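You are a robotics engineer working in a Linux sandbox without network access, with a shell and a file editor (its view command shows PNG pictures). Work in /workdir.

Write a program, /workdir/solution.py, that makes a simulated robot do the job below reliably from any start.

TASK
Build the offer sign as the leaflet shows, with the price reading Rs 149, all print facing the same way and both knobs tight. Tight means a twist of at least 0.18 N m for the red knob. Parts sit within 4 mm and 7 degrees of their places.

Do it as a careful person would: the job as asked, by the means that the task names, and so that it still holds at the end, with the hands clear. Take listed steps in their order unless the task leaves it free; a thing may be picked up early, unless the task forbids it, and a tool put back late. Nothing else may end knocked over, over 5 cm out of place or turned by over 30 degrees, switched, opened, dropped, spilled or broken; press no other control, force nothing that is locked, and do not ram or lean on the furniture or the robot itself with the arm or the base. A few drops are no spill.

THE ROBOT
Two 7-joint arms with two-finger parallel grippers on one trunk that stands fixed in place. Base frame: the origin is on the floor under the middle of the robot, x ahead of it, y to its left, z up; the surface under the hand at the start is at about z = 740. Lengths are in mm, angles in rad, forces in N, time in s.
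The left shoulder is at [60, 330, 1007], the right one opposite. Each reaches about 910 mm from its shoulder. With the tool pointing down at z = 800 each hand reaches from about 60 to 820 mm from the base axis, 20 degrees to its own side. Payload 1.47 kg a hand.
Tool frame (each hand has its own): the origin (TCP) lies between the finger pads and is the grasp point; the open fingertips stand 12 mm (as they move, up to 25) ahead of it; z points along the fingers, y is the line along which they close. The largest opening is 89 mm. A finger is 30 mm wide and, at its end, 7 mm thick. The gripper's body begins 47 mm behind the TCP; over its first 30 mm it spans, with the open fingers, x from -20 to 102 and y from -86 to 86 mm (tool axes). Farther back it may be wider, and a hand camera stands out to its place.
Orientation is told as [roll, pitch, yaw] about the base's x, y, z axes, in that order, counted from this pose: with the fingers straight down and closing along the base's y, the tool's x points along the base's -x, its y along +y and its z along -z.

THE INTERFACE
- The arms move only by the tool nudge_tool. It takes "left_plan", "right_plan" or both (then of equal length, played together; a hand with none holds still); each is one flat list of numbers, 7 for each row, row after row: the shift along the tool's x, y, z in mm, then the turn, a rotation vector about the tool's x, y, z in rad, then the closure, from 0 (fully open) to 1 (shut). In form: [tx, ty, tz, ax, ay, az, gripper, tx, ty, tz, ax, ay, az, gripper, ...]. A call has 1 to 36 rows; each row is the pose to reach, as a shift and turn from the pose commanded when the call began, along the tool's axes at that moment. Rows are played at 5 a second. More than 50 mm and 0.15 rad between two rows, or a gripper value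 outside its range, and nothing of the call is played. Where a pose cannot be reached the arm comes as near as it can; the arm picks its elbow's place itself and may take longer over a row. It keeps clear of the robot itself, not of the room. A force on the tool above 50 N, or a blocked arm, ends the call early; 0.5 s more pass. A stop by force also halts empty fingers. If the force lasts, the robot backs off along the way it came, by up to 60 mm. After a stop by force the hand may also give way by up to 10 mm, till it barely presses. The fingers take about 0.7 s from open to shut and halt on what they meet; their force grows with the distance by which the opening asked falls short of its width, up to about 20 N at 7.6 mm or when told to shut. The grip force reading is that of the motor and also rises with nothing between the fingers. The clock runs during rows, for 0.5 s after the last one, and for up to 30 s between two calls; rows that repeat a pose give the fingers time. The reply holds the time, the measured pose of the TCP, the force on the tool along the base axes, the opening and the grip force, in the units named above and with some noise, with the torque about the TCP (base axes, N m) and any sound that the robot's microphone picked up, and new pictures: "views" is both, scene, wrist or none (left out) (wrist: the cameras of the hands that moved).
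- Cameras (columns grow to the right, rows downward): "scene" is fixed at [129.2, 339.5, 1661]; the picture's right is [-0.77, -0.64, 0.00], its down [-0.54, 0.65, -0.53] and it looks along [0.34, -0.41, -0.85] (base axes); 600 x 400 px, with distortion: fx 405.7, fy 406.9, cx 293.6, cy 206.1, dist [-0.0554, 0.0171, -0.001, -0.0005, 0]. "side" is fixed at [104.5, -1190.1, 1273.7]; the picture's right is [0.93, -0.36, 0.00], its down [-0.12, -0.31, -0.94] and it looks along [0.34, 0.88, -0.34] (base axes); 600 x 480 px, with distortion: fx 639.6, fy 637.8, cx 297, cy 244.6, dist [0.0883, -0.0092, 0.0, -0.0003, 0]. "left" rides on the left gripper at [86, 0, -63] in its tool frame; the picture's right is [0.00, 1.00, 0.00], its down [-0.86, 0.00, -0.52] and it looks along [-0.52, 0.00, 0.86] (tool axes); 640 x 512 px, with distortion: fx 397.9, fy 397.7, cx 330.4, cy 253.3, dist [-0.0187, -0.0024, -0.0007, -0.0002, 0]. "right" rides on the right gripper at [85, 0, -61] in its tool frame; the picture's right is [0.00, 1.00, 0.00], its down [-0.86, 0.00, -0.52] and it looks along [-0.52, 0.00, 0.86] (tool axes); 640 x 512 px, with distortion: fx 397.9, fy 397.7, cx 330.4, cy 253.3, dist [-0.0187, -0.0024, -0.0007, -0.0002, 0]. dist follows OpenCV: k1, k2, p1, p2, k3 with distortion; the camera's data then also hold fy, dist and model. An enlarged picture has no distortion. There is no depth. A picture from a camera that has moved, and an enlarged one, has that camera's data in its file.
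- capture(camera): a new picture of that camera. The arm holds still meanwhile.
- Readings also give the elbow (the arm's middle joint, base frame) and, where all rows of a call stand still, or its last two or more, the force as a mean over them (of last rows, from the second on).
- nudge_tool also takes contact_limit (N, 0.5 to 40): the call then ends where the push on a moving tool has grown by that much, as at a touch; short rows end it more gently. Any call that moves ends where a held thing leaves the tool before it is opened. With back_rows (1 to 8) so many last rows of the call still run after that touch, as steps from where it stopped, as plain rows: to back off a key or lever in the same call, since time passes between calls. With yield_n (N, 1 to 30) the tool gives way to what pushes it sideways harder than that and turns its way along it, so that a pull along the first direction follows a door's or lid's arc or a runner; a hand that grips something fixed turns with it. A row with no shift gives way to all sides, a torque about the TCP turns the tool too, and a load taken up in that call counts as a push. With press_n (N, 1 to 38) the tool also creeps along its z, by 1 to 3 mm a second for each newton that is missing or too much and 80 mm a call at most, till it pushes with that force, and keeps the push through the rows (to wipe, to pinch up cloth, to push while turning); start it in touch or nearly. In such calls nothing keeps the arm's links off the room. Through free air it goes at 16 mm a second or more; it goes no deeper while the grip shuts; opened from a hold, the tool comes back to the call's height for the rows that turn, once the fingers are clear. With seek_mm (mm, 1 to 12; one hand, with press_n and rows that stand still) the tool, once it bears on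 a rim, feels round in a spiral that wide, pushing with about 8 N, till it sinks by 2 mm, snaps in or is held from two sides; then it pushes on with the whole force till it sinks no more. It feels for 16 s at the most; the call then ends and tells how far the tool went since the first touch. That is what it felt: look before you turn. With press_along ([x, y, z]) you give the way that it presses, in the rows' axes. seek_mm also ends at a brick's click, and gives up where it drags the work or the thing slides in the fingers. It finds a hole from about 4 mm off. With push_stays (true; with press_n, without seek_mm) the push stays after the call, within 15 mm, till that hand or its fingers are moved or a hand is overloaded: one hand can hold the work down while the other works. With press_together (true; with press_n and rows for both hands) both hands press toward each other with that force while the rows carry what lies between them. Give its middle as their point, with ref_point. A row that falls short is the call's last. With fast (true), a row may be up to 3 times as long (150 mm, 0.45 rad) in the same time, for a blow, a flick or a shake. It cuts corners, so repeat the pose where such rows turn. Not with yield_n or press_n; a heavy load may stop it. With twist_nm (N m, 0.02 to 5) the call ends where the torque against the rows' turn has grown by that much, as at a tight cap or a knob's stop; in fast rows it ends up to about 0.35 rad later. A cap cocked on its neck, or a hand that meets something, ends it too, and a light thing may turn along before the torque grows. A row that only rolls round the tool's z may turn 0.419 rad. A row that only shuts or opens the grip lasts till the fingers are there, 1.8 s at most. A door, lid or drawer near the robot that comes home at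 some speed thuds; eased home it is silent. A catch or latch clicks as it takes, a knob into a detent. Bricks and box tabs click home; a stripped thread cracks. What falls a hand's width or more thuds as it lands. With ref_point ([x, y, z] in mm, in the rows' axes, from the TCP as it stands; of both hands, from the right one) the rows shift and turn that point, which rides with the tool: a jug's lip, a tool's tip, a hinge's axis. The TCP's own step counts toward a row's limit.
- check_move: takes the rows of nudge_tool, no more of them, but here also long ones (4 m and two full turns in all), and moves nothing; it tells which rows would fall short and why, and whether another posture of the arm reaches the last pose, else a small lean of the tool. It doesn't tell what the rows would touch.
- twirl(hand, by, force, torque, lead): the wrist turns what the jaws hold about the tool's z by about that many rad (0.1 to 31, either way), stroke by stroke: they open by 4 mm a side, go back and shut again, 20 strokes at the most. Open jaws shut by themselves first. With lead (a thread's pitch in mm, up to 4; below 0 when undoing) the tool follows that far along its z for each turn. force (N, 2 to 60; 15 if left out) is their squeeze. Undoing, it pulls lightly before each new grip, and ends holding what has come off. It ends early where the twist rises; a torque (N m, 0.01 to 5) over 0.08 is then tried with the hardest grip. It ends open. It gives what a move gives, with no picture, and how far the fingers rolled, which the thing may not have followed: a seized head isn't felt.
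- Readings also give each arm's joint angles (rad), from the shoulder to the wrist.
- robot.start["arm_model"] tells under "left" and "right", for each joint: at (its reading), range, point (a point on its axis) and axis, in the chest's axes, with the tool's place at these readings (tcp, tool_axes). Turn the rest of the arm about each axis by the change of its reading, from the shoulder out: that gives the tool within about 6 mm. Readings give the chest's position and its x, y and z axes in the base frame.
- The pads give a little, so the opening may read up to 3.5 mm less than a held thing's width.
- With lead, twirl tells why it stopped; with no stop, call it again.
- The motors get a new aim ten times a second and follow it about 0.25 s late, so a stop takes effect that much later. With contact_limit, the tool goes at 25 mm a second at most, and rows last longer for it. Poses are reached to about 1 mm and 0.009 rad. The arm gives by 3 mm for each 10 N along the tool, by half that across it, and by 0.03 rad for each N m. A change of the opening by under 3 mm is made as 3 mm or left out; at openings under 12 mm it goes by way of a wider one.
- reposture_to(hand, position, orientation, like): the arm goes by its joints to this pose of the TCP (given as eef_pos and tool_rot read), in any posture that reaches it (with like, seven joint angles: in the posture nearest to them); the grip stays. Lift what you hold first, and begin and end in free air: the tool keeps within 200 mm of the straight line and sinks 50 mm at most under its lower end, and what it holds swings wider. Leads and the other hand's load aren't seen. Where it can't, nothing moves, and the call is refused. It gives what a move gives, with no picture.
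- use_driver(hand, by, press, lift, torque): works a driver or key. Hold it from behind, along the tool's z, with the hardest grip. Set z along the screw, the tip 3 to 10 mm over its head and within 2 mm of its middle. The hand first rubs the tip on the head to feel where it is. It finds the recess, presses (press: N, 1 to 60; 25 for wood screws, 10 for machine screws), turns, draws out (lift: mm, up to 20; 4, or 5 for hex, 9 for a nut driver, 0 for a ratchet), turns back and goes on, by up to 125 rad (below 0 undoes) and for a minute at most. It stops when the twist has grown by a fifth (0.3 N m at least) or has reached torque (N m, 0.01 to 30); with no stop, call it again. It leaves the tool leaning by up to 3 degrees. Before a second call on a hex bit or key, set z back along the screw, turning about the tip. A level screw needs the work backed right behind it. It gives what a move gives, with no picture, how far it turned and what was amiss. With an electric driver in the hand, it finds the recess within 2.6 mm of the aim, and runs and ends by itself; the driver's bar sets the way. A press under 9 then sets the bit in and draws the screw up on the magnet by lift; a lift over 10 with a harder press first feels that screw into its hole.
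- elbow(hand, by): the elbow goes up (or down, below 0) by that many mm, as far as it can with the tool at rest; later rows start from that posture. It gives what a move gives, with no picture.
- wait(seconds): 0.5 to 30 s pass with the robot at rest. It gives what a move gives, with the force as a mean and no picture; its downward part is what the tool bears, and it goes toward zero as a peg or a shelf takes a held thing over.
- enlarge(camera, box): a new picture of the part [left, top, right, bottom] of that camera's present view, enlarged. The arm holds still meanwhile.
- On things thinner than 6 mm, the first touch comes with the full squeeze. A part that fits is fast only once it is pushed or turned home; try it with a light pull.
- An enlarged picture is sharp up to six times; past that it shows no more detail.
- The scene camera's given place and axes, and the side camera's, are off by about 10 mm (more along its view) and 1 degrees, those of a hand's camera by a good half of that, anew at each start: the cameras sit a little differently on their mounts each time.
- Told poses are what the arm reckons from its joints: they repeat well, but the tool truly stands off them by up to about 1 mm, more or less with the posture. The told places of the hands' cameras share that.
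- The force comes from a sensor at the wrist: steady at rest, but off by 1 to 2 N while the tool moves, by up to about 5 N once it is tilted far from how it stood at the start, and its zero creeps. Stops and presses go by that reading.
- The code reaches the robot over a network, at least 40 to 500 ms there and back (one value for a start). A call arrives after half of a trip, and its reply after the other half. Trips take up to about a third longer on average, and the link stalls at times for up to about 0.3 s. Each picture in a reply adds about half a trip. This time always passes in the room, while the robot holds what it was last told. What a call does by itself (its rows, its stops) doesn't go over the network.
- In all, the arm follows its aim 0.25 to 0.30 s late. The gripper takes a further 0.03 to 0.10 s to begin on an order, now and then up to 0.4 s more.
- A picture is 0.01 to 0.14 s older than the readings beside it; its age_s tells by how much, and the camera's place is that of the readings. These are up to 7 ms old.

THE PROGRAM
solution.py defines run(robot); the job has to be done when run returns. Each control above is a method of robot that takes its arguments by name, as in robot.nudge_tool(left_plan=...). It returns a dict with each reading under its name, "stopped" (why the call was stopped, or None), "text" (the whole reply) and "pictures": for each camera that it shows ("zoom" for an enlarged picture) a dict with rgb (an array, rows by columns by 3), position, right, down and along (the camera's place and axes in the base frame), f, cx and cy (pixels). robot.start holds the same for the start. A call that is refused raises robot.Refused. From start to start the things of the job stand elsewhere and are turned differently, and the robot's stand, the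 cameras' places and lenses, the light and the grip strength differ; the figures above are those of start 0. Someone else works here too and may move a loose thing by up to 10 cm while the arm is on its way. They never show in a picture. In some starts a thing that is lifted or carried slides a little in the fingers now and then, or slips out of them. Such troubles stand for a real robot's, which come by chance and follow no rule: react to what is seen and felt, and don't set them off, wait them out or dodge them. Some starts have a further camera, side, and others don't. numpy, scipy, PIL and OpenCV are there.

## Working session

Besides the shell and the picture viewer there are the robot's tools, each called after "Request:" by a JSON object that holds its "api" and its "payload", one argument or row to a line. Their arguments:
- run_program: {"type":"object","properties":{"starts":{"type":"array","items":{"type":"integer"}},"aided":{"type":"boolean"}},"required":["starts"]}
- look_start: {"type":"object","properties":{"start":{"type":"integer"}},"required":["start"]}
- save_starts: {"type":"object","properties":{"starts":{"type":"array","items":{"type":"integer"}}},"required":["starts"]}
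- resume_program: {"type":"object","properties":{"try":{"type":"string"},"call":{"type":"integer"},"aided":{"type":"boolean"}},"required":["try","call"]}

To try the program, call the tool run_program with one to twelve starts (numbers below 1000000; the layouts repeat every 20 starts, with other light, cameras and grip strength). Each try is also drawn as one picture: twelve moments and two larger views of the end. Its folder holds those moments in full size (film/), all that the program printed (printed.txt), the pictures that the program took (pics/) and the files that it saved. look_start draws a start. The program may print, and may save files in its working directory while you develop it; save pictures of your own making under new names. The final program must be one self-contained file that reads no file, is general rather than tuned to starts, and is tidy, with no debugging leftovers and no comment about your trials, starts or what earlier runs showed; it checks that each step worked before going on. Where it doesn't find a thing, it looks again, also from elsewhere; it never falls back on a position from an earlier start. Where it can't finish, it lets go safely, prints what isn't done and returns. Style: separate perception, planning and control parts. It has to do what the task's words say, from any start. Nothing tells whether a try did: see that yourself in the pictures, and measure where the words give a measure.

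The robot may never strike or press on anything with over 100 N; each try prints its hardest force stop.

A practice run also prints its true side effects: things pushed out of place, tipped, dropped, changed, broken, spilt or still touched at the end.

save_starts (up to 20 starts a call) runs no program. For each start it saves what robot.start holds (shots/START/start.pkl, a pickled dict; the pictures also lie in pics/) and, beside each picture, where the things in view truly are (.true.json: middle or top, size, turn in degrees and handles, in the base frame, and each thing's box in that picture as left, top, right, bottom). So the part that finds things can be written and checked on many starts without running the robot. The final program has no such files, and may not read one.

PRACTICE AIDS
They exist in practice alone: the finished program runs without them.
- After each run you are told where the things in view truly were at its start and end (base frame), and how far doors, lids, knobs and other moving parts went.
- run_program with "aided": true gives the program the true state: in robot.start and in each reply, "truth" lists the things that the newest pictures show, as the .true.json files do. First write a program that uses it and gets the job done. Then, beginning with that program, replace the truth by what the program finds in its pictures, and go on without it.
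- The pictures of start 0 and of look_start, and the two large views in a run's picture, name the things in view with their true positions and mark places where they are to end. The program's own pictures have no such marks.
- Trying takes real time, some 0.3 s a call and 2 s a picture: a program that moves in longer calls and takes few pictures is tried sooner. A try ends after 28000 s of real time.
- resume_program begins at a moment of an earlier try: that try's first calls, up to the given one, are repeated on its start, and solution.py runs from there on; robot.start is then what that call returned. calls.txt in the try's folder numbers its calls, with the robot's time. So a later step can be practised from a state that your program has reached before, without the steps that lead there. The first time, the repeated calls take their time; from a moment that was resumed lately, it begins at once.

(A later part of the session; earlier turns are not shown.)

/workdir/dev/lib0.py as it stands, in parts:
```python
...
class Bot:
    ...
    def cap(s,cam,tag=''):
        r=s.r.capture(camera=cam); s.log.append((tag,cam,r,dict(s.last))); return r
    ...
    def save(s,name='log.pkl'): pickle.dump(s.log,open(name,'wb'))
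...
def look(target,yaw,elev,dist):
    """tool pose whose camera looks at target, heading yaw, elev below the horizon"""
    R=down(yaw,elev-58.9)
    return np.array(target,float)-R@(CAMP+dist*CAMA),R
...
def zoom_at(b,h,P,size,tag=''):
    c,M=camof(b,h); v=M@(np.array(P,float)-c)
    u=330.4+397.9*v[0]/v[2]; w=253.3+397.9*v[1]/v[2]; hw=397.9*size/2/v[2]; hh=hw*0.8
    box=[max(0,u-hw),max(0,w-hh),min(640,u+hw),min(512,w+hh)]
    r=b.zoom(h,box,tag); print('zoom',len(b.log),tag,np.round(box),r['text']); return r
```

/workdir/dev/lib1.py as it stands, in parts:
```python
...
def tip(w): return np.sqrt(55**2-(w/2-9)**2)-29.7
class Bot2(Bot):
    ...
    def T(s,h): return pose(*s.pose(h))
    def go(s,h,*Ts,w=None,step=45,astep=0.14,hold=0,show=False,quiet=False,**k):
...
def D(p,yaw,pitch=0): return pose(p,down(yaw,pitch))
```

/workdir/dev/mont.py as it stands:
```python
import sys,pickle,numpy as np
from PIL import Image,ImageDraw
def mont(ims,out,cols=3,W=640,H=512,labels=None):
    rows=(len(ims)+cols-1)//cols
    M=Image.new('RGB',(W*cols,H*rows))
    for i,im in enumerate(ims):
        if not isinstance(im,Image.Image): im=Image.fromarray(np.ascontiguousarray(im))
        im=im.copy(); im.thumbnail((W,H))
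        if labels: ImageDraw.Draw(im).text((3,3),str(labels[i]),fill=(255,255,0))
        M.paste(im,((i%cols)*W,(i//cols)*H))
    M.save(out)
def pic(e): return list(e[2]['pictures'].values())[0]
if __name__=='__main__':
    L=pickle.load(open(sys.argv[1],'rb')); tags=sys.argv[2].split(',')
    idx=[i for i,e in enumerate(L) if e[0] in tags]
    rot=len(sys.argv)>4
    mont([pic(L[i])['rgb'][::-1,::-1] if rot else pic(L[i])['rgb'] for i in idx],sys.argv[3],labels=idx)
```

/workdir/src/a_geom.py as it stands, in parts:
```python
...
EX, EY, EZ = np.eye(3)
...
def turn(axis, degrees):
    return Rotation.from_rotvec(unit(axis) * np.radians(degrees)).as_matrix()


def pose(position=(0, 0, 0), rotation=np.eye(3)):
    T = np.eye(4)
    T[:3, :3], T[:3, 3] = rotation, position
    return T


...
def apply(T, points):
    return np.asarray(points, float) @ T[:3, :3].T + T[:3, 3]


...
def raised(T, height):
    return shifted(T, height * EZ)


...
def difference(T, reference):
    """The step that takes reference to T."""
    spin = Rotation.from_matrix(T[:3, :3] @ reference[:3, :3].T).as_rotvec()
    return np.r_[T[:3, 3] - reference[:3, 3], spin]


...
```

```bash
cd /workdir; head -32 runs/007_start0/printed.txt | cut -c1-260; tail -3 runs/007_start0/calls.txt; python3 dev/mont.py runs/007_start0/log.pkl a,b /tmp/a.png
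```

```text
dict_keys(['stopped', 'text', 'clock', 'left_eef_pos', 'left_tool_rot', 'left_wrist_force', 'left_wrist_torque', 'left_gripper_width', 'left_gripper_force', 'left_joint angles', 'left_elbow', 'right_eef_pos', 'right_tool_rot', 'right_wrist_force', 'right_wrist
l [ 519.5  309.6 1011.8] e [-1.8 -0.3  0.2] [-0.003  0.001  0.004] F [-0.1, 0.1, -0.1] M [-0.03, -0.01, 0.0] w 45.2 0.0 q7 0.232 t 52.4/2.5 
l [519.5 309.6 831.8] e [-1.4  1.2 -0.3] [-0.003  0.001  0.006] F [-0.3, -0.3, -0.3] M [0.05, -0.04, 0.01] w 45.2 0.1 q7 0.202 t 54.8/1.6 
l [519.5 309.6 781.8] e [-1.9  1.6 -0.1] [-0.003  0.003  0.006] F [-0.3, 0.0, -0.1] M [0.01, -0.04, 0.0] w 45.2 0.0 q7 0.188 t 57.5/1.6 
l [519.5 309.6 781.8] e [-1.8  1.6  0.1] [-0.003  0.001  0.006] F [-0.3, -0.1, 0.3] M [0.03, 0.0, 0.01] w 26.0 19.6 q7 0.188 t 59.2/2.0 
l [ 519.5  309.6 1001.8] e [-1.2  0.9 -0.1] [-0.003  0.001  0.006] F [-0.3, 0.1, -0.7] M [-0.01, -0.03, 0.0] w 26.0 19.9 q7 0.227 t 61.4/2.8 
l [423.3 -59.1 940.9] e [ 0.3 -0.2 -0.5] [ 0.001 -0.002 -0.001] F [-0.3, 0.0, -0.6] M [0.01, -0.03, -0.01] w 26.0 20.3 q7 1.45 t 64.6/4.0 
zoom 3 a [243. 425. 417. 512.] 3.66 times; it has an f, cx and cy of its own
l [423.3 -59.1 832.9] e [-0.2  0.4 81. ] [-0.004  0.002  0.007] F [-0.1, -0.1, -0.6] M [0.02, 0.0, 0.01] w 26.0 20.0 q7 1.461 t 67.5/3.2 ["stopped in row 8 (left hand): the force on the tool changed by as much as was asked; the commanded pose now lies on the r
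l [423.1 -58.7 913.9] e [ 0.2 -0.2  0.2] [0. 0. 0.] F [0.0, -0.1, -0.2] M [0.02, 0.0, 0.01] w 45.2 0.1 q7 1.461 t 69.7/2.1 
l [423.3 -59.1 984.9] e [0.5 0.2 0.3] [ 0.005  0.001 -0.001] F [-0.4, 0.2, -0.6] M [-0.02, -0.05, 0.02] w 45.2 0.1 q7 1.442 t 70.8/1.0 
l [ 400.  300. 1050.] e [1.2 0.2 2.1] [ 0.003  0.002 -0.003] F [-0.2, 0.0, -0.2] M [0.0, -0.06, 0.01] w 45.2 0.1 q7 -0.867 t 74.2/2.1 
r [ 501.2 -387.   983.9] e [0.2 0.1 0.5] [-0.     0.004 -0.002] F [0.3, 0.3, 0.1] M [-0.05, 0.05, 0.0] w 40.0 0.0 q7 -1.538 t 77.4/2.1 
r [ 501.2 -387.   813.9] e [ 0.1 -0.4  0. ] [-0.     0.003  0.002] F [-0.3, 0.3, -0.4] M [-0.04, -0.04, 0.0] w 40.0 0.0 q7 -2.039 t 79.1/1.5 
r [ 501.2 -387.   813.9] e [ 0.1 -0.4 -0.1] [-0.     0.003  0.002] F [-0.3, 0.1, -0.3] M [-0.01, -0.04, 0.01] w 20.1 20.1 q7 -2.039 t 80.9/2.7 
r [ 501.2 -387.   873.9] e [0.2 0.2 0. ] [-0.     0.003  0.002] F [0.1, 0.0, -0.5] M [0.0, 0.01, 0.0] w 20.1 18.9 q7 -1.855 t 82.4/2.4 
r [422.9 -58.1 893.7] e [ 0.4  0.5 -0.1] [0.001 0.003 0.001] F [-0.1, -0.1, -0.2] M [0.01, -0.02, 0.0] w 20.1 19.9 q7 0.04 t 86.2/5.0 
r [422.9 -58.1 876.7] e [0.6 0.4 0.4] [0.001 0.003 0.001] F [-0.4, -0.4, 1.0] M [-0.03, 0.01, 0.0] w 20.1 19.5 q7 0.026 t 88.2/2.6 
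r [422.9 -58.1 876.7] e [0.5 0.4 0.2] [0.001 0.003 0.001] F [0.0, 0.4, -0.1] M [-0.05, 0.0, 0.01] w 40.0 0.0 q7 0.026 t 89.7/1.8 
r [422.9 -58.1 993.7] e [0.1 0.1 0. ] [0.001 0.003 0.001] F [-0.1, 0.0, -0.3] M [0.01, -0.01, 0.0] w 40.0 0.0 q7 0.094 t 91.0/1.0 
r [ 425.4 -318.8  983.9] e [-0.6 -0.5 -0.5] [0.004 0.002 0.003] F [-0.1, 0.6, -0.1] M [-0.07, 0.0, 0.01] w 40.0 0.1 q7 -1.143 t 93.7/1.6 
r [ 425.4 -318.8  813.9] e [-0.5  0.2  0.1] [0.002 0.002 0.   ] F [-0.2, 0.2, 0.0] M [-0.03, -0.03, 0.0] w 40.0 0.0 q7 -1.25 t 95.4/1.4 
r [ 425.4 -318.8  813.9] e [-0.5  0.3  0.2] [0.002 0.    0.   ] F [-0.2, 0.2, 0.1] M [-0.03, -0.02, 0.01] w 20.1 20.0 q7 -1.248 t 97.1/2.7 
r [ 425.4 -318.8  873.9] e [ 0.1 -0.4  0.4] [ 0.002  0.    -0.002] F [-0.3, -0.4, 0.1] M [0.07, -0.04, 0.0] w 20.1 20.0 q7 -1.166 t 98.7/2.6 
r [489.3 -15.2 893.7] e [-0.1 -0.3 -0.3] [-0.001  0.002 -0.002] F [0.0, 0.1, 0.1] M [-0.01, 0.01, 0.0] w 20.1 19.5 q7 -0.108 t 102.4/4.8 
r [489.3 -15.2 876.7] e [0.6 0.6 2.1] [ 0.003 -0.001 -0.002] F [-1.1, -0.5, 4.0] M [0.02, -0.03, 0.01] w 20.1 19.8 q7 -0.12 t 104.4/2.9 
r [489.3 -15.2 876.7] e [0.6 0.5 2.2] [ 0.003 -0.001 -0.002] F [-0.1, -0.1, 0.0] M [0.02, -0.02, 0.01] w 40.0 0.1 q7 -0.12 t 106.6/2.6 
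r [489.3 -15.2 993.7] e [-0.  -0.  -0.4] [-0.001  0.002 -0.002] F [-0.1, 0.2, -0.4] M [-0.04, -0.01, 0.0] w 40.0 0.1 q7 -0.045 t 107.9/1.0 
r [ 499.5 -242.7  983.9] e [-0.3  0.3 -0.6] [ 0.002  0.002 -0.002] F [0.1, 0.1, -0.1] M [-0.02, 0.02, 0.0] w 40.0 0.0 q7 -1.309 t 110.5/1.6 
r [ 499.5 -242.7  813.9] e [-0.3 -0.8 -0.4] [-0.     0.004 -0.005] F [0.1, 0.2, -0.1] M [-0.01, 0.02, 0.01] w 40.0 0.1 q7 -1.59 t 112.3/1.3 
r [ 499.5 -242.7  813.9] e [-0.3 -0.8 -0.3] [-0.     0.002 -0.005] F [-0.1, 0.2, 0.0] M [-0.02, 0.0, 0.01] w 20.1 19.8 q7 -1.59 t 114.0/2.8 
r [ 499.5 -242.7  873.9] e [-0.2 -0.1 -0.3] [-0.     0.002 -0.005] F [0.2, 0.6, -0.5] M [-0.09, 0.03, 0.01] w 20.1 20.1 q7 -1.449 t 115.6/2.5 
89 139.9 s nudge_tool
90 141.2 s nudge_tool
91 141.4 s capture
```

View /tmp/a.png

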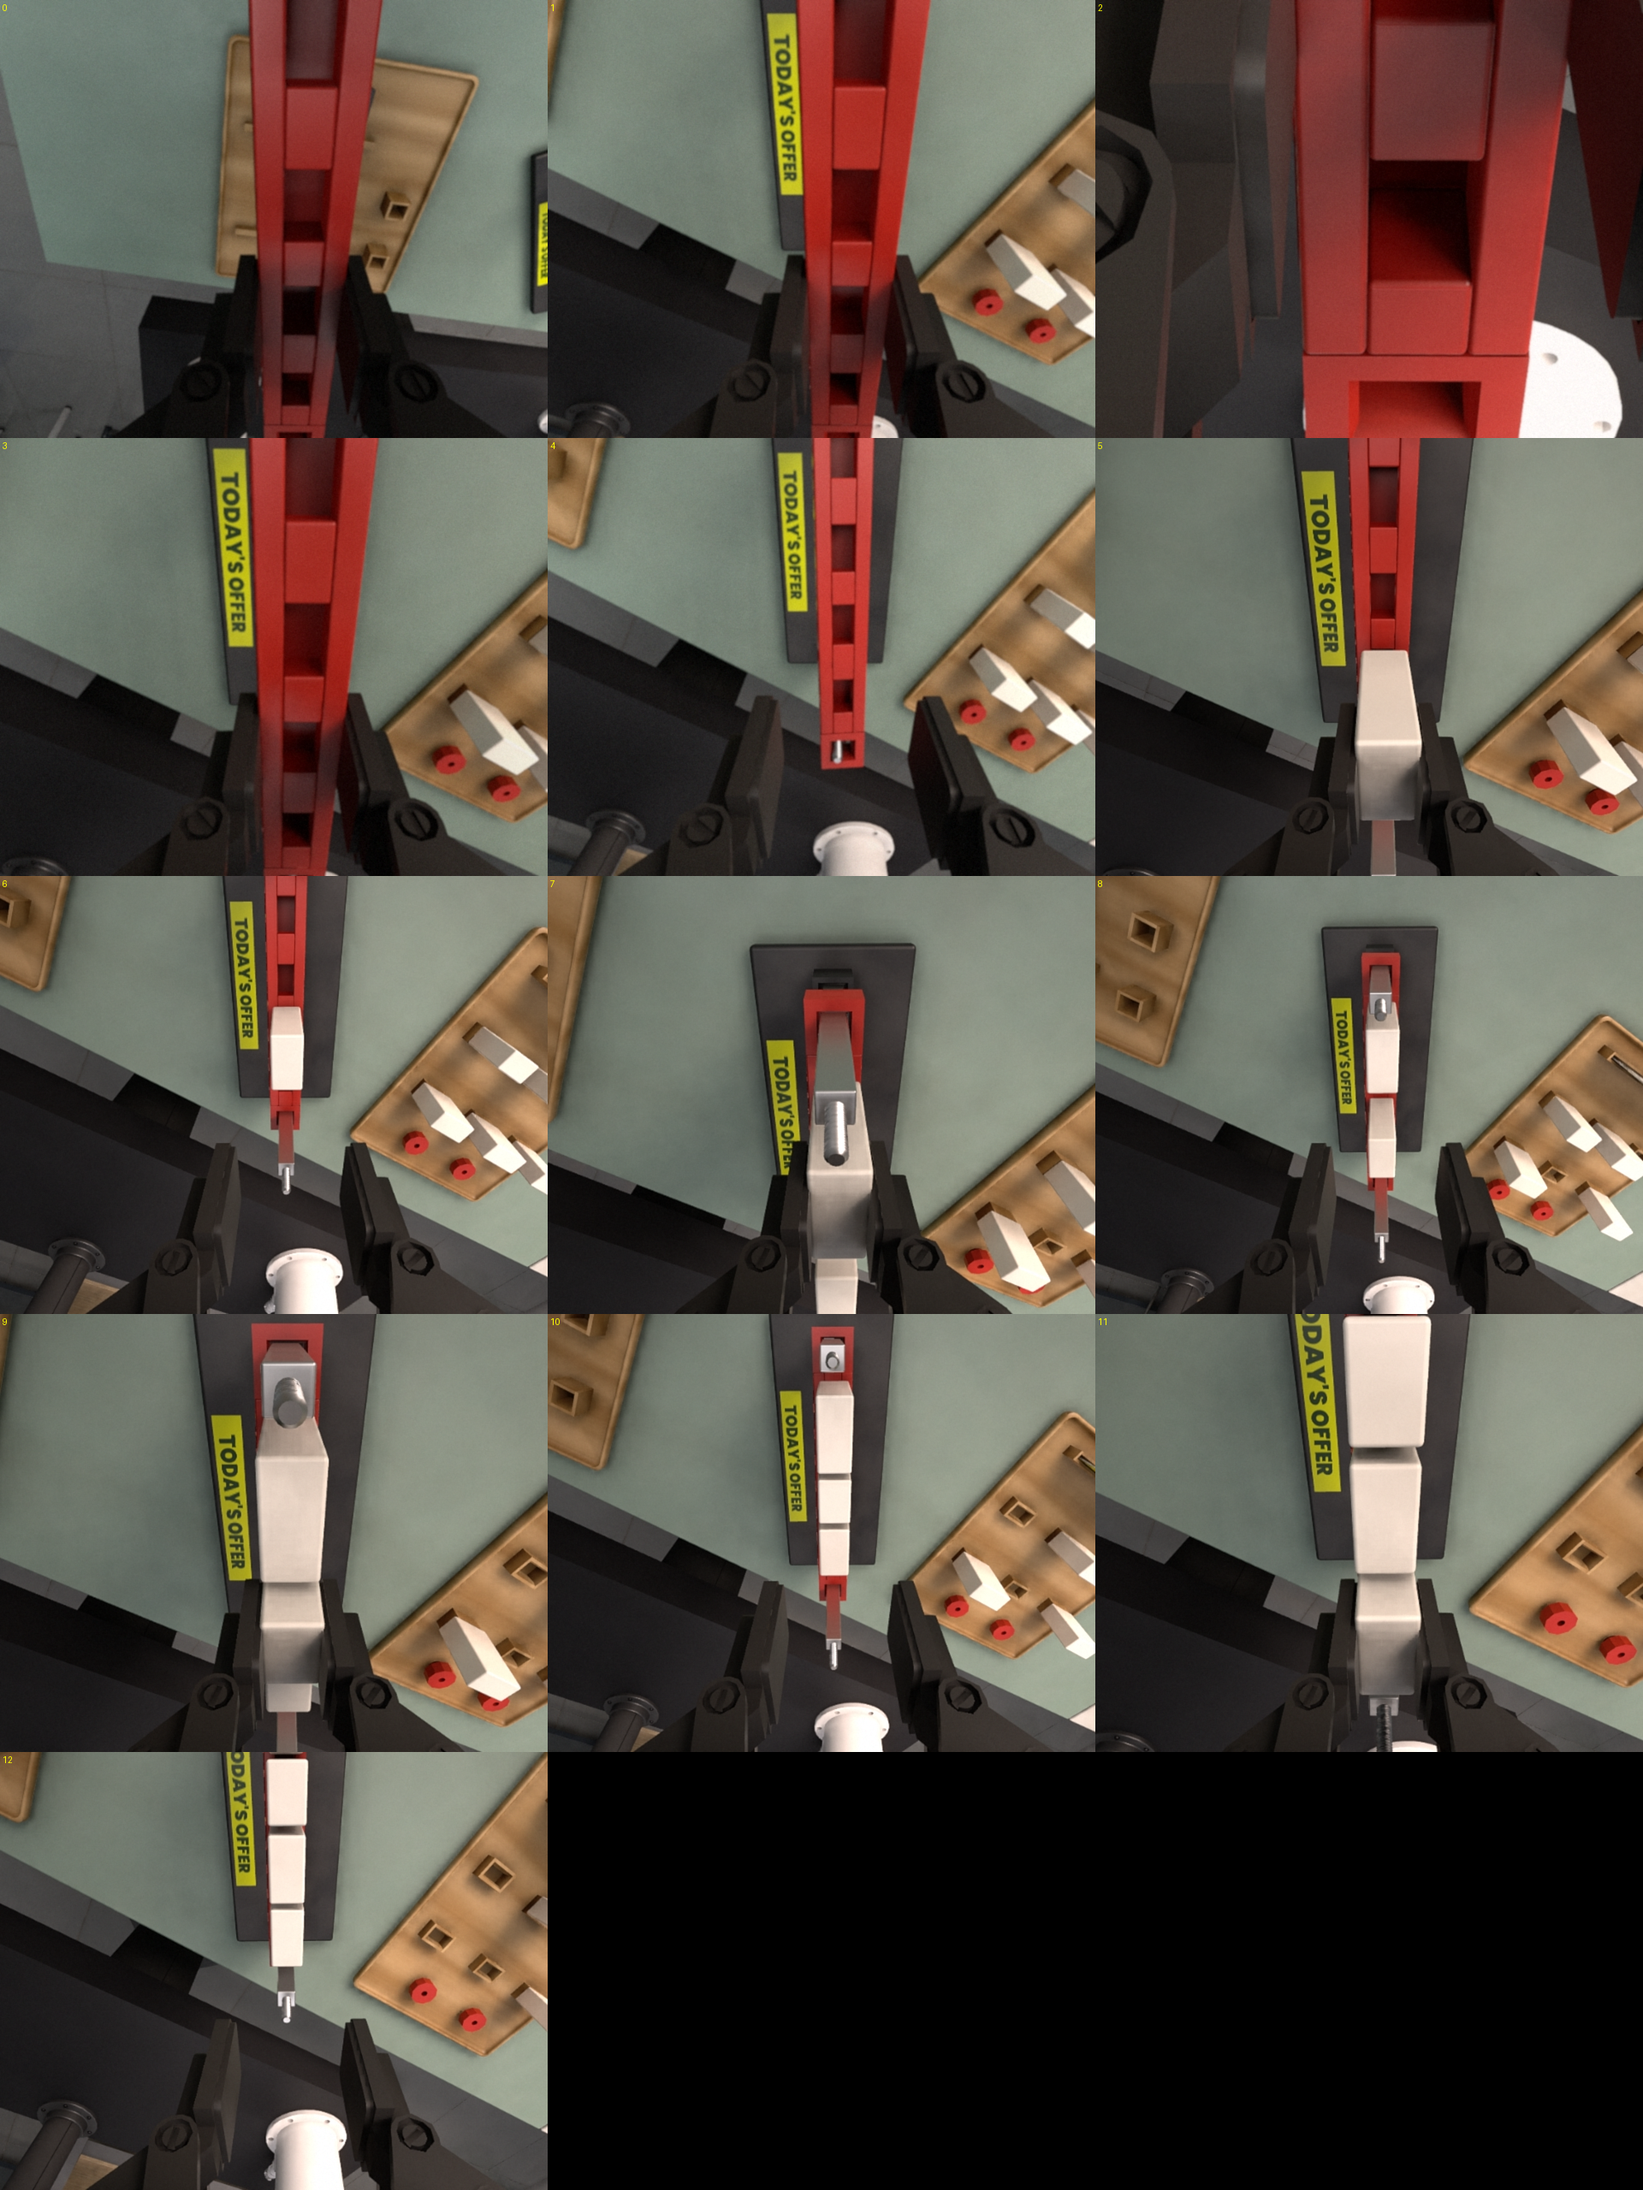

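```bash
cd /workdir; cat >> dev/lib1.py <<'E'
def settle(b,h,T,tol=0.35,n=5):
    for i in range(n):
        e=difference(b.T(h),T)
        if np.linalg.norm(e[:3])<tol and np.linalg.norm(e[3:])<0.004: break
        k=1 if i==0 else 0.6
        b.go(h,pose(b.cmd[h][:3,3]-k*e[:3],Rot.from_rotvec(-k*e[3:]).as_matrix()@b.cmd[h][:3,:3]))
    b.cmd[h]=T.copy()
def LK(*a): return pose(*look(*a))
E
cat > solution.py <<'E'
import os,sys
sys.path.insert(0,'/workdir/dev')
from lib1 import *
np.set_printoptions(suppress=True)
def run(robot):
    b=Bot2(robot)
    b.go('right',D([400,-330,1050],-90))
    h='left'
    F=pose([440.07,-48.28,740.16],turn(EZ,-147.13))
    Bl=pose([437.3,249.4,755.0],turn(EZ,2.9))
    G=D([0,0,12+tip(10)],180)
    b.go(h,raised(Bl@G,200),w=30); b.go(h,raised(Bl@G,8)); settle(b,h,raised(Bl@G,8)); b.go(h,Bl@G,contact_limit=5)
    b.go(h,w=0,hold=2); b.go(h,raised(Bl@G,220),hold=2); b.cap(h,'a')
    P=F@pose([0,0,147])@G
    b.go(h,raised(P,70),raised(P,24),hold=1); settle(b,h,raised(P,24)); b.cap(h,'a')
    b.go('right',LK([439,-47,890],-50,25,300))
    zoom_at(b,'right',apply(F,[100,0,165]),70,'a'); zoom_at(b,'right',apply(F,[-100,0,165]),70,'a');b.cap('right','a')
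    b.go(h,raised(P,-2),contact_limit=5,step=4); b.cap('right','a')
    b.go(h,w=30,hold=2); b.go(h,raised(P,100)); b.cap(h,'a')
    b.go(h,D([400,300,1050],120))
    h='right'
    K=pose([367.3,-276.45,745.7],turn(EZ,-90)); G=D([0,0,7+tip(27)],0)
    b.go(h,raised(K@G,250),w=45); b.go(h,raised(K@G,20)); settle(b,h,raised(K@G,20)); b.go(h,K@G,contact_limit=5)
    b.go(h,w=0,hold=2); b.go(h,raised(K@G,220),hold=2); b.cap(h,'a')
    F=pose([439.2,-47.6,739.8],turn(EZ,-147.1))
    P=F@pose([100,0,168])@G
    b.go(h,raised(P,40),raised(P,4),hold=1); settle(b,h,raised(P,4)); b.cap(h,'a')
    b.go('left',LK(apply(F,[100,0,168]),-30+360-70,20,230))
    zoom_at(b,'left',apply(F,[100,0,170]),70,'a');b.cap('left','a')
    b.save()
E
```

```text
(no output)
```

Request:
{"api": "resume_program", "payload": {
  "try": "007_start0",
  "call": 90
}}

```text
start 0: the program crashed; ended at 170 s after 22 calls; force stops 0; side effects: sign top is still touched; picture: runs/008_start0/film.png
truly, at the start (base frame, mm): sign foot middle [439.0, -47.0, 757.0], turned -147.0 degrees; sign post middle [369.0, 179.0, 824.0], turned -88.0 degrees; sign post middle [439.0, 182.0, 824.0], turned -88.0 degrees; red price rail middle [536.0, 315.0, 761.0], turned -170.0 degrees; rupee price block middle [426.0, -318.0, 781.0], turned -89.0 degrees; one price block middle [499.0, -242.0, 781.0], turned -89.0 degrees; four price block middle [502.0, -386.0, 781.0], turned -89.0 degrees; nine price block middle [424.0, -243.0, 781.0], turned -89.0 degrees; black top rail middle [436.0, 252.0, 768.0], turned 2.0 degrees; offer poster middle [573.0, -313.0, 781.0], turned -89.0 degrees; red knob middle [368.0, -276.0, 754.0], turned 91.0 degrees; red knob middle [369.0, -356.0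, 754.0], turned 91.0 degrees; seven price block middle [427.0, -390.0, 781.0], turned -89.0 degrees; five price block middle [501.0, -314.0, 781.0], turned -89.0 degrees; price block tray middle [466.0, -314.0, 752.0], turned -89.0 degrees; sign frame tray middle [435.0, 257.0, 754.0], turned -88.0 degrees
truly, at the end (base frame, mm): sign foot middle [439.0, -47.0, 757.0], turned -147.0 degrees; sign post middle [355.0, -101.0, 830.0], turned -57.0 degrees; sign post middle [523.0, 8.0, 830.0], turned -57.0 degrees; red price rail middle [439.0, -47.0, 815.0], turned -147.0 degrees; rupee price block middle [490.0, -15.0, 846.0], turned -147.0 degrees; one price block middle [456.0, -37.0, 846.0], turned -147.0 degrees; four price block middle [424.0, -57.0, 846.0], turned -147.0 degrees; nine price block middle [388.0, -80.0, 846.0], turned -147.0 degrees; black top rail middle [440.0, -48.0, 924.0], turned -147.0 degrees; offer poster middle [572.0, -313.0, 781.0], turned -89.0 degrees; red knob middle [367.0, -276.0, 754.0], turned 91.0 degrees; red knob middle [369.0, -356.0, 754.0], turned 91.0 degrees; five price block middle [500.0, -314.0, 781.0], turned -89.0 degrees; price block tray middle [465.0, -314.0, 752.0], turned -89.0 degrees; sign frame tray middle [436.0, 256.0, 754.0], turned -87.0 degrees; seven price block middle [426.0, -390.0, 781.0], turned -89.0 degrees
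[-0.8  0.2  0. ] [ 0.005  0.002 -0.   ] F [-0.4, 0.0, 0.0] M [0.02, -0.07, 0.02] w 10.0 19.8 q7 0.272 t 155.2/1.7 
l [ 437.3  249.4 1012.2] e [-0.1 -1.3  0. ] [ 0.005  0.003 -0.   ] F [0.0, -0.1, -0.7] M [0.02, -0.01, 0.01] w 9.5 19.6 q7 0.262 t 157.3/2.8 
l [440.1 -48.3 948.3] e [-0.2 -0.1 -1.1] [ 0.002 -0.003  0.003] F [-0.4, -0.1, -0.5] M [0.03, -0.05, 0.02] w 9.5 20.1 q7 -1.73 t 162.8/6.3 
l [440.2 -48.2 949.4] e [-0.3 -0.2 -1.2] [-0.001  0.001 -0.001] F [-0.1, 0.1, -0.6] M [0.0, -0.02, 0.01] w 9.5 19.5 q7 -1.745 t 163.7/1.2 
l [440.3 -48.1 949.5] e [-0.4 -0.7 -0.5] [ 0.004 -0.002  0.005] F [0.0, 0.0, -0.7] M [0.0, -0.01, 0.01] w 9.5 20.1 q7 -1.728 t 164.6/1.0 
l [440.4 -47.8 949.1] e [ 0.5 -0.3 -1.3] [-0.001  0.004 -0.002] F [-0.1, -0.1, -0.7] M [0.01, -0.01, 0.0] w 9.5 19.6 q7 -1.747 t 165.8/1.2 
l [439.9 -47.9 949.4] e [-0.  -1.1 -0.6] [ 0.002 -0.001  0.005] F [-0.3, 0.2, -0.6] M [-0.02, -0.04, 0.01] w 9.5 20.2 q7 -1.728 t 166.7/1.0 
l [440.  -47.5 949.1] e [ 0.9 -0.7 -0.7] [ 0.005 -0.001  0.007] F [-0.2, -0.1, -0.7] M [0.03, -0.03, 0.0] w 9.5 19.8 q7 -1.731 t 167.7/1.0 
r [ 332.3   80.2 1013.1] e [  34.5 -206.1   18.6] [ 0.285  0.11  -0.342] F [0.0, 0.5, -0.2] M [-0.07, 0.0, -0.01] w 40.0 0.0 q7 -0.934 t 169.9/2.6 ['right hand out of reach, approached as far as the arm can: row 6 (row 6: the arm would meet the other arm; short by 43.0 mm and 0.087 rad)']
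zoom 3 a [225.  16. 396. 153.] 3.72 times; it has an f, cx and cy of its own
Traceback (most recent call last):
  File "solution.py", line 17, in run
    zoom_at(b,'right',apply(F,[100,0,165]),70,'a'); zoom_at(b,'right',apply(F,[-100,0,165]),70,'a');b.cap('right','a')
                                                    ~~~~~~~^^^^^^^^^^^^^^^^^^^^^^^^^^^^^^^^^^^^^^^^
  File "/workdir/dev/lib0.py", line 51, in zoom_at
    r=b.zoom(h,box,tag); print('zoom',len(b.log),tag,np.round(box),r['text']); return r
  File "/workdir/dev/lib0.py", line 36, in zoom
    r=s.r.enlarge(camera=cam,box=[int(v) for v in box]); s.log.append((tag,cam,r,dict(s.last))); return r
Refused: 773 is not a number from 0 to 640
```

```bash
cd /workdir; head -24 runs/008_start0/printed.txt | cut -c1-260; tail -3 runs/008_start0/calls.txt; python3 dev/mont.py runs/008_start0/log.pkl a,b /tmp/a.png r
```

```text
r [ 400. -330. 1050.] e [ 1.3 -0.6  0.1] [0.005 0.004 0.007] F [0.0, 0.2, -0.2] M [-0.03, 0.02, 0.0] w 40.0 0.0 q7 -1.107 t 143.6/1.5 
l [437.3 249.4 992.2] e [ 0.2  0.2 -0.2] [-0.002  0.004 -0.003] F [-0.3, -0.2, 0.1] M [0.05, -0.05, 0.01] w 30.4 0.0 q7 0.253 t 145.9/1.9 
l [437.3 249.4 800.2] e [ 0.3 -0.3  0. ] [ 0.  0. -0.] F [-0.1, -0.2, -0.1] M [0.03, 0.0, 0.0] w 30.4 0.1 q7 0.262 t 147.6/1.3 
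l [437.  249.7 800.1] e [ 0.6 -0.5  0.3] [ 0.    -0.003 -0.   ] F [-0.1, -0.1, -0.1] M [0.01, -0.02, 0.01] w 30.4 0.1 q7 0.262 t 148.6/0.7 
l [436.8 249.8 800. ] e [ 0.8 -0.6  0.4] [ 0.    -0.005 -0.   ] F [-0.1, -0.3, 0.0] M [0.05, -0.02, 0.01] w 30.4 0.1 q7 0.262 t 149.5/0.7 
l [436.6 249.9 799.8] e [0.5 0.3 0.5] [ 0.    -0.007 -0.   ] F [-0.2, -0.2, -0.3] M [0.03, -0.03, 0.0] w 30.4 0.1 q7 0.26 t 150.5/0.6 
l [436.8 249.5 799.7] e [ 0.8 -0.4  0.7] [-0.007 -0.002 -0.002] F [-0.3, -0.2, 0.0] M [0.03, -0.04, 0.01] w 30.4 0.0 q7 0.248 t 151.4/0.6 
l [436.6 249.6 799.6] e [ 0.1 -0.9  0.7] [ 0.001 -0.001 -0.001] F [-0.2, -0.3, -0.1] M [0.06, -0.03, 0.0] w 30.4 0.1 q7 0.272 t 152.3/0.8 
l [437.3 249.4 792.2] e [-0.9 -0.1 -0.2] [ 0.007  0.004 -0.002] F [-0.4, 0.0, -0.3] M [0.02, -0.05, 0.01] w 30.4 0.1 q7 0.272 t 153.4/0.7 
l [437.3 249.4 792.2] e [-0.8  0.2  0. ] [ 0.005  0.002 -0.   ] F [-0.4, 0.0, 0.0] M [0.02, -0.07, 0.02] w 10.0 19.8 q7 0.272 t 155.2/1.7 
l [ 437.3  249.4 1012.2] e [-0.1 -1.3  0. ] [ 0.005  0.003 -0.   ] F [0.0, -0.1, -0.7] M [0.02, -0.01, 0.01] w 9.5 19.6 q7 0.262 t 157.3/2.8 
l [440.1 -48.3 948.3] e [-0.2 -0.1 -1.1] [ 0.002 -0.003  0.003] F [-0.4, -0.1, -0.5] M [0.03, -0.05, 0.02] w 9.5 20.1 q7 -1.73 t 162.8/6.3 
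l [440.2 -48.2 949.4] e [-0.3 -0.2 -1.2] [-0.001  0.001 -0.001] F [-0.1, 0.1, -0.6] M [0.0, -0.02, 0.01] w 9.5 19.5 q7 -1.745 t 163.7/1.2 
l [440.3 -48.1 949.5] e [-0.4 -0.7 -0.5] [ 0.004 -0.002  0.005] F [0.0, 0.0, -0.7] M [0.0, -0.01, 0.01] w 9.5 20.1 q7 -1.728 t 164.6/1.0 
l [440.4 -47.8 949.1] e [ 0.5 -0.3 -1.3] [-0.001  0.004 -0.002] F [-0.1, -0.1, -0.7] M [0.01, -0.01, 0.0] w 9.5 19.6 q7 -1.747 t 165.8/1.2 
l [439.9 -47.9 949.4] e [-0.  -1.1 -0.6] [ 0.002 -0.001  0.005] F [-0.3, 0.2, -0.6] M [-0.02, -0.04, 0.01] w 9.5 20.2 q7 -1.728 t 166.7/1.0 
l [440.  -47.5 949.1] e [ 0.9 -0.7 -0.7] [ 0.005 -0.001  0.007] F [-0.2, -0.1, -0.7] M [0.03, -0.03, 0.0] w 9.5 19.8 q7 -1.731 t 167.7/1.0 
r [ 332.3   80.2 1013.1] e [  34.5 -206.1   18.6] [ 0.285  0.11  -0.342] F [0.0, 0.5, -0.2] M [-0.07, 0.0, -0.01] w 40.0 0.0 q7 -0.934 t 169.9/2.6 ['right hand out of reach, approached as far as the arm can: row 6 (row 6: the arm would meet the other arm; shor
zoom 3 a [225.  16. 396. 153.] 3.72 times; it has an f, cx and cy of its own
Traceback (most recent call last):
109 167.9 s capture
110 169.9 s nudge_tool
111 170.1 s enlargeTraceback (most recent call last):
  File "/workdir/dev/mont.py", line 14, in <module>
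    L=pickle.load(open(sys.argv[1],'rb')); tags=sys.argv[2].split(',')
                  ~~~~^^^^^^^^^^^^^^^^^^
FileNotFoundError: [Errno 2] No such file or directory: 'runs/008_start0/log.pkl'
```

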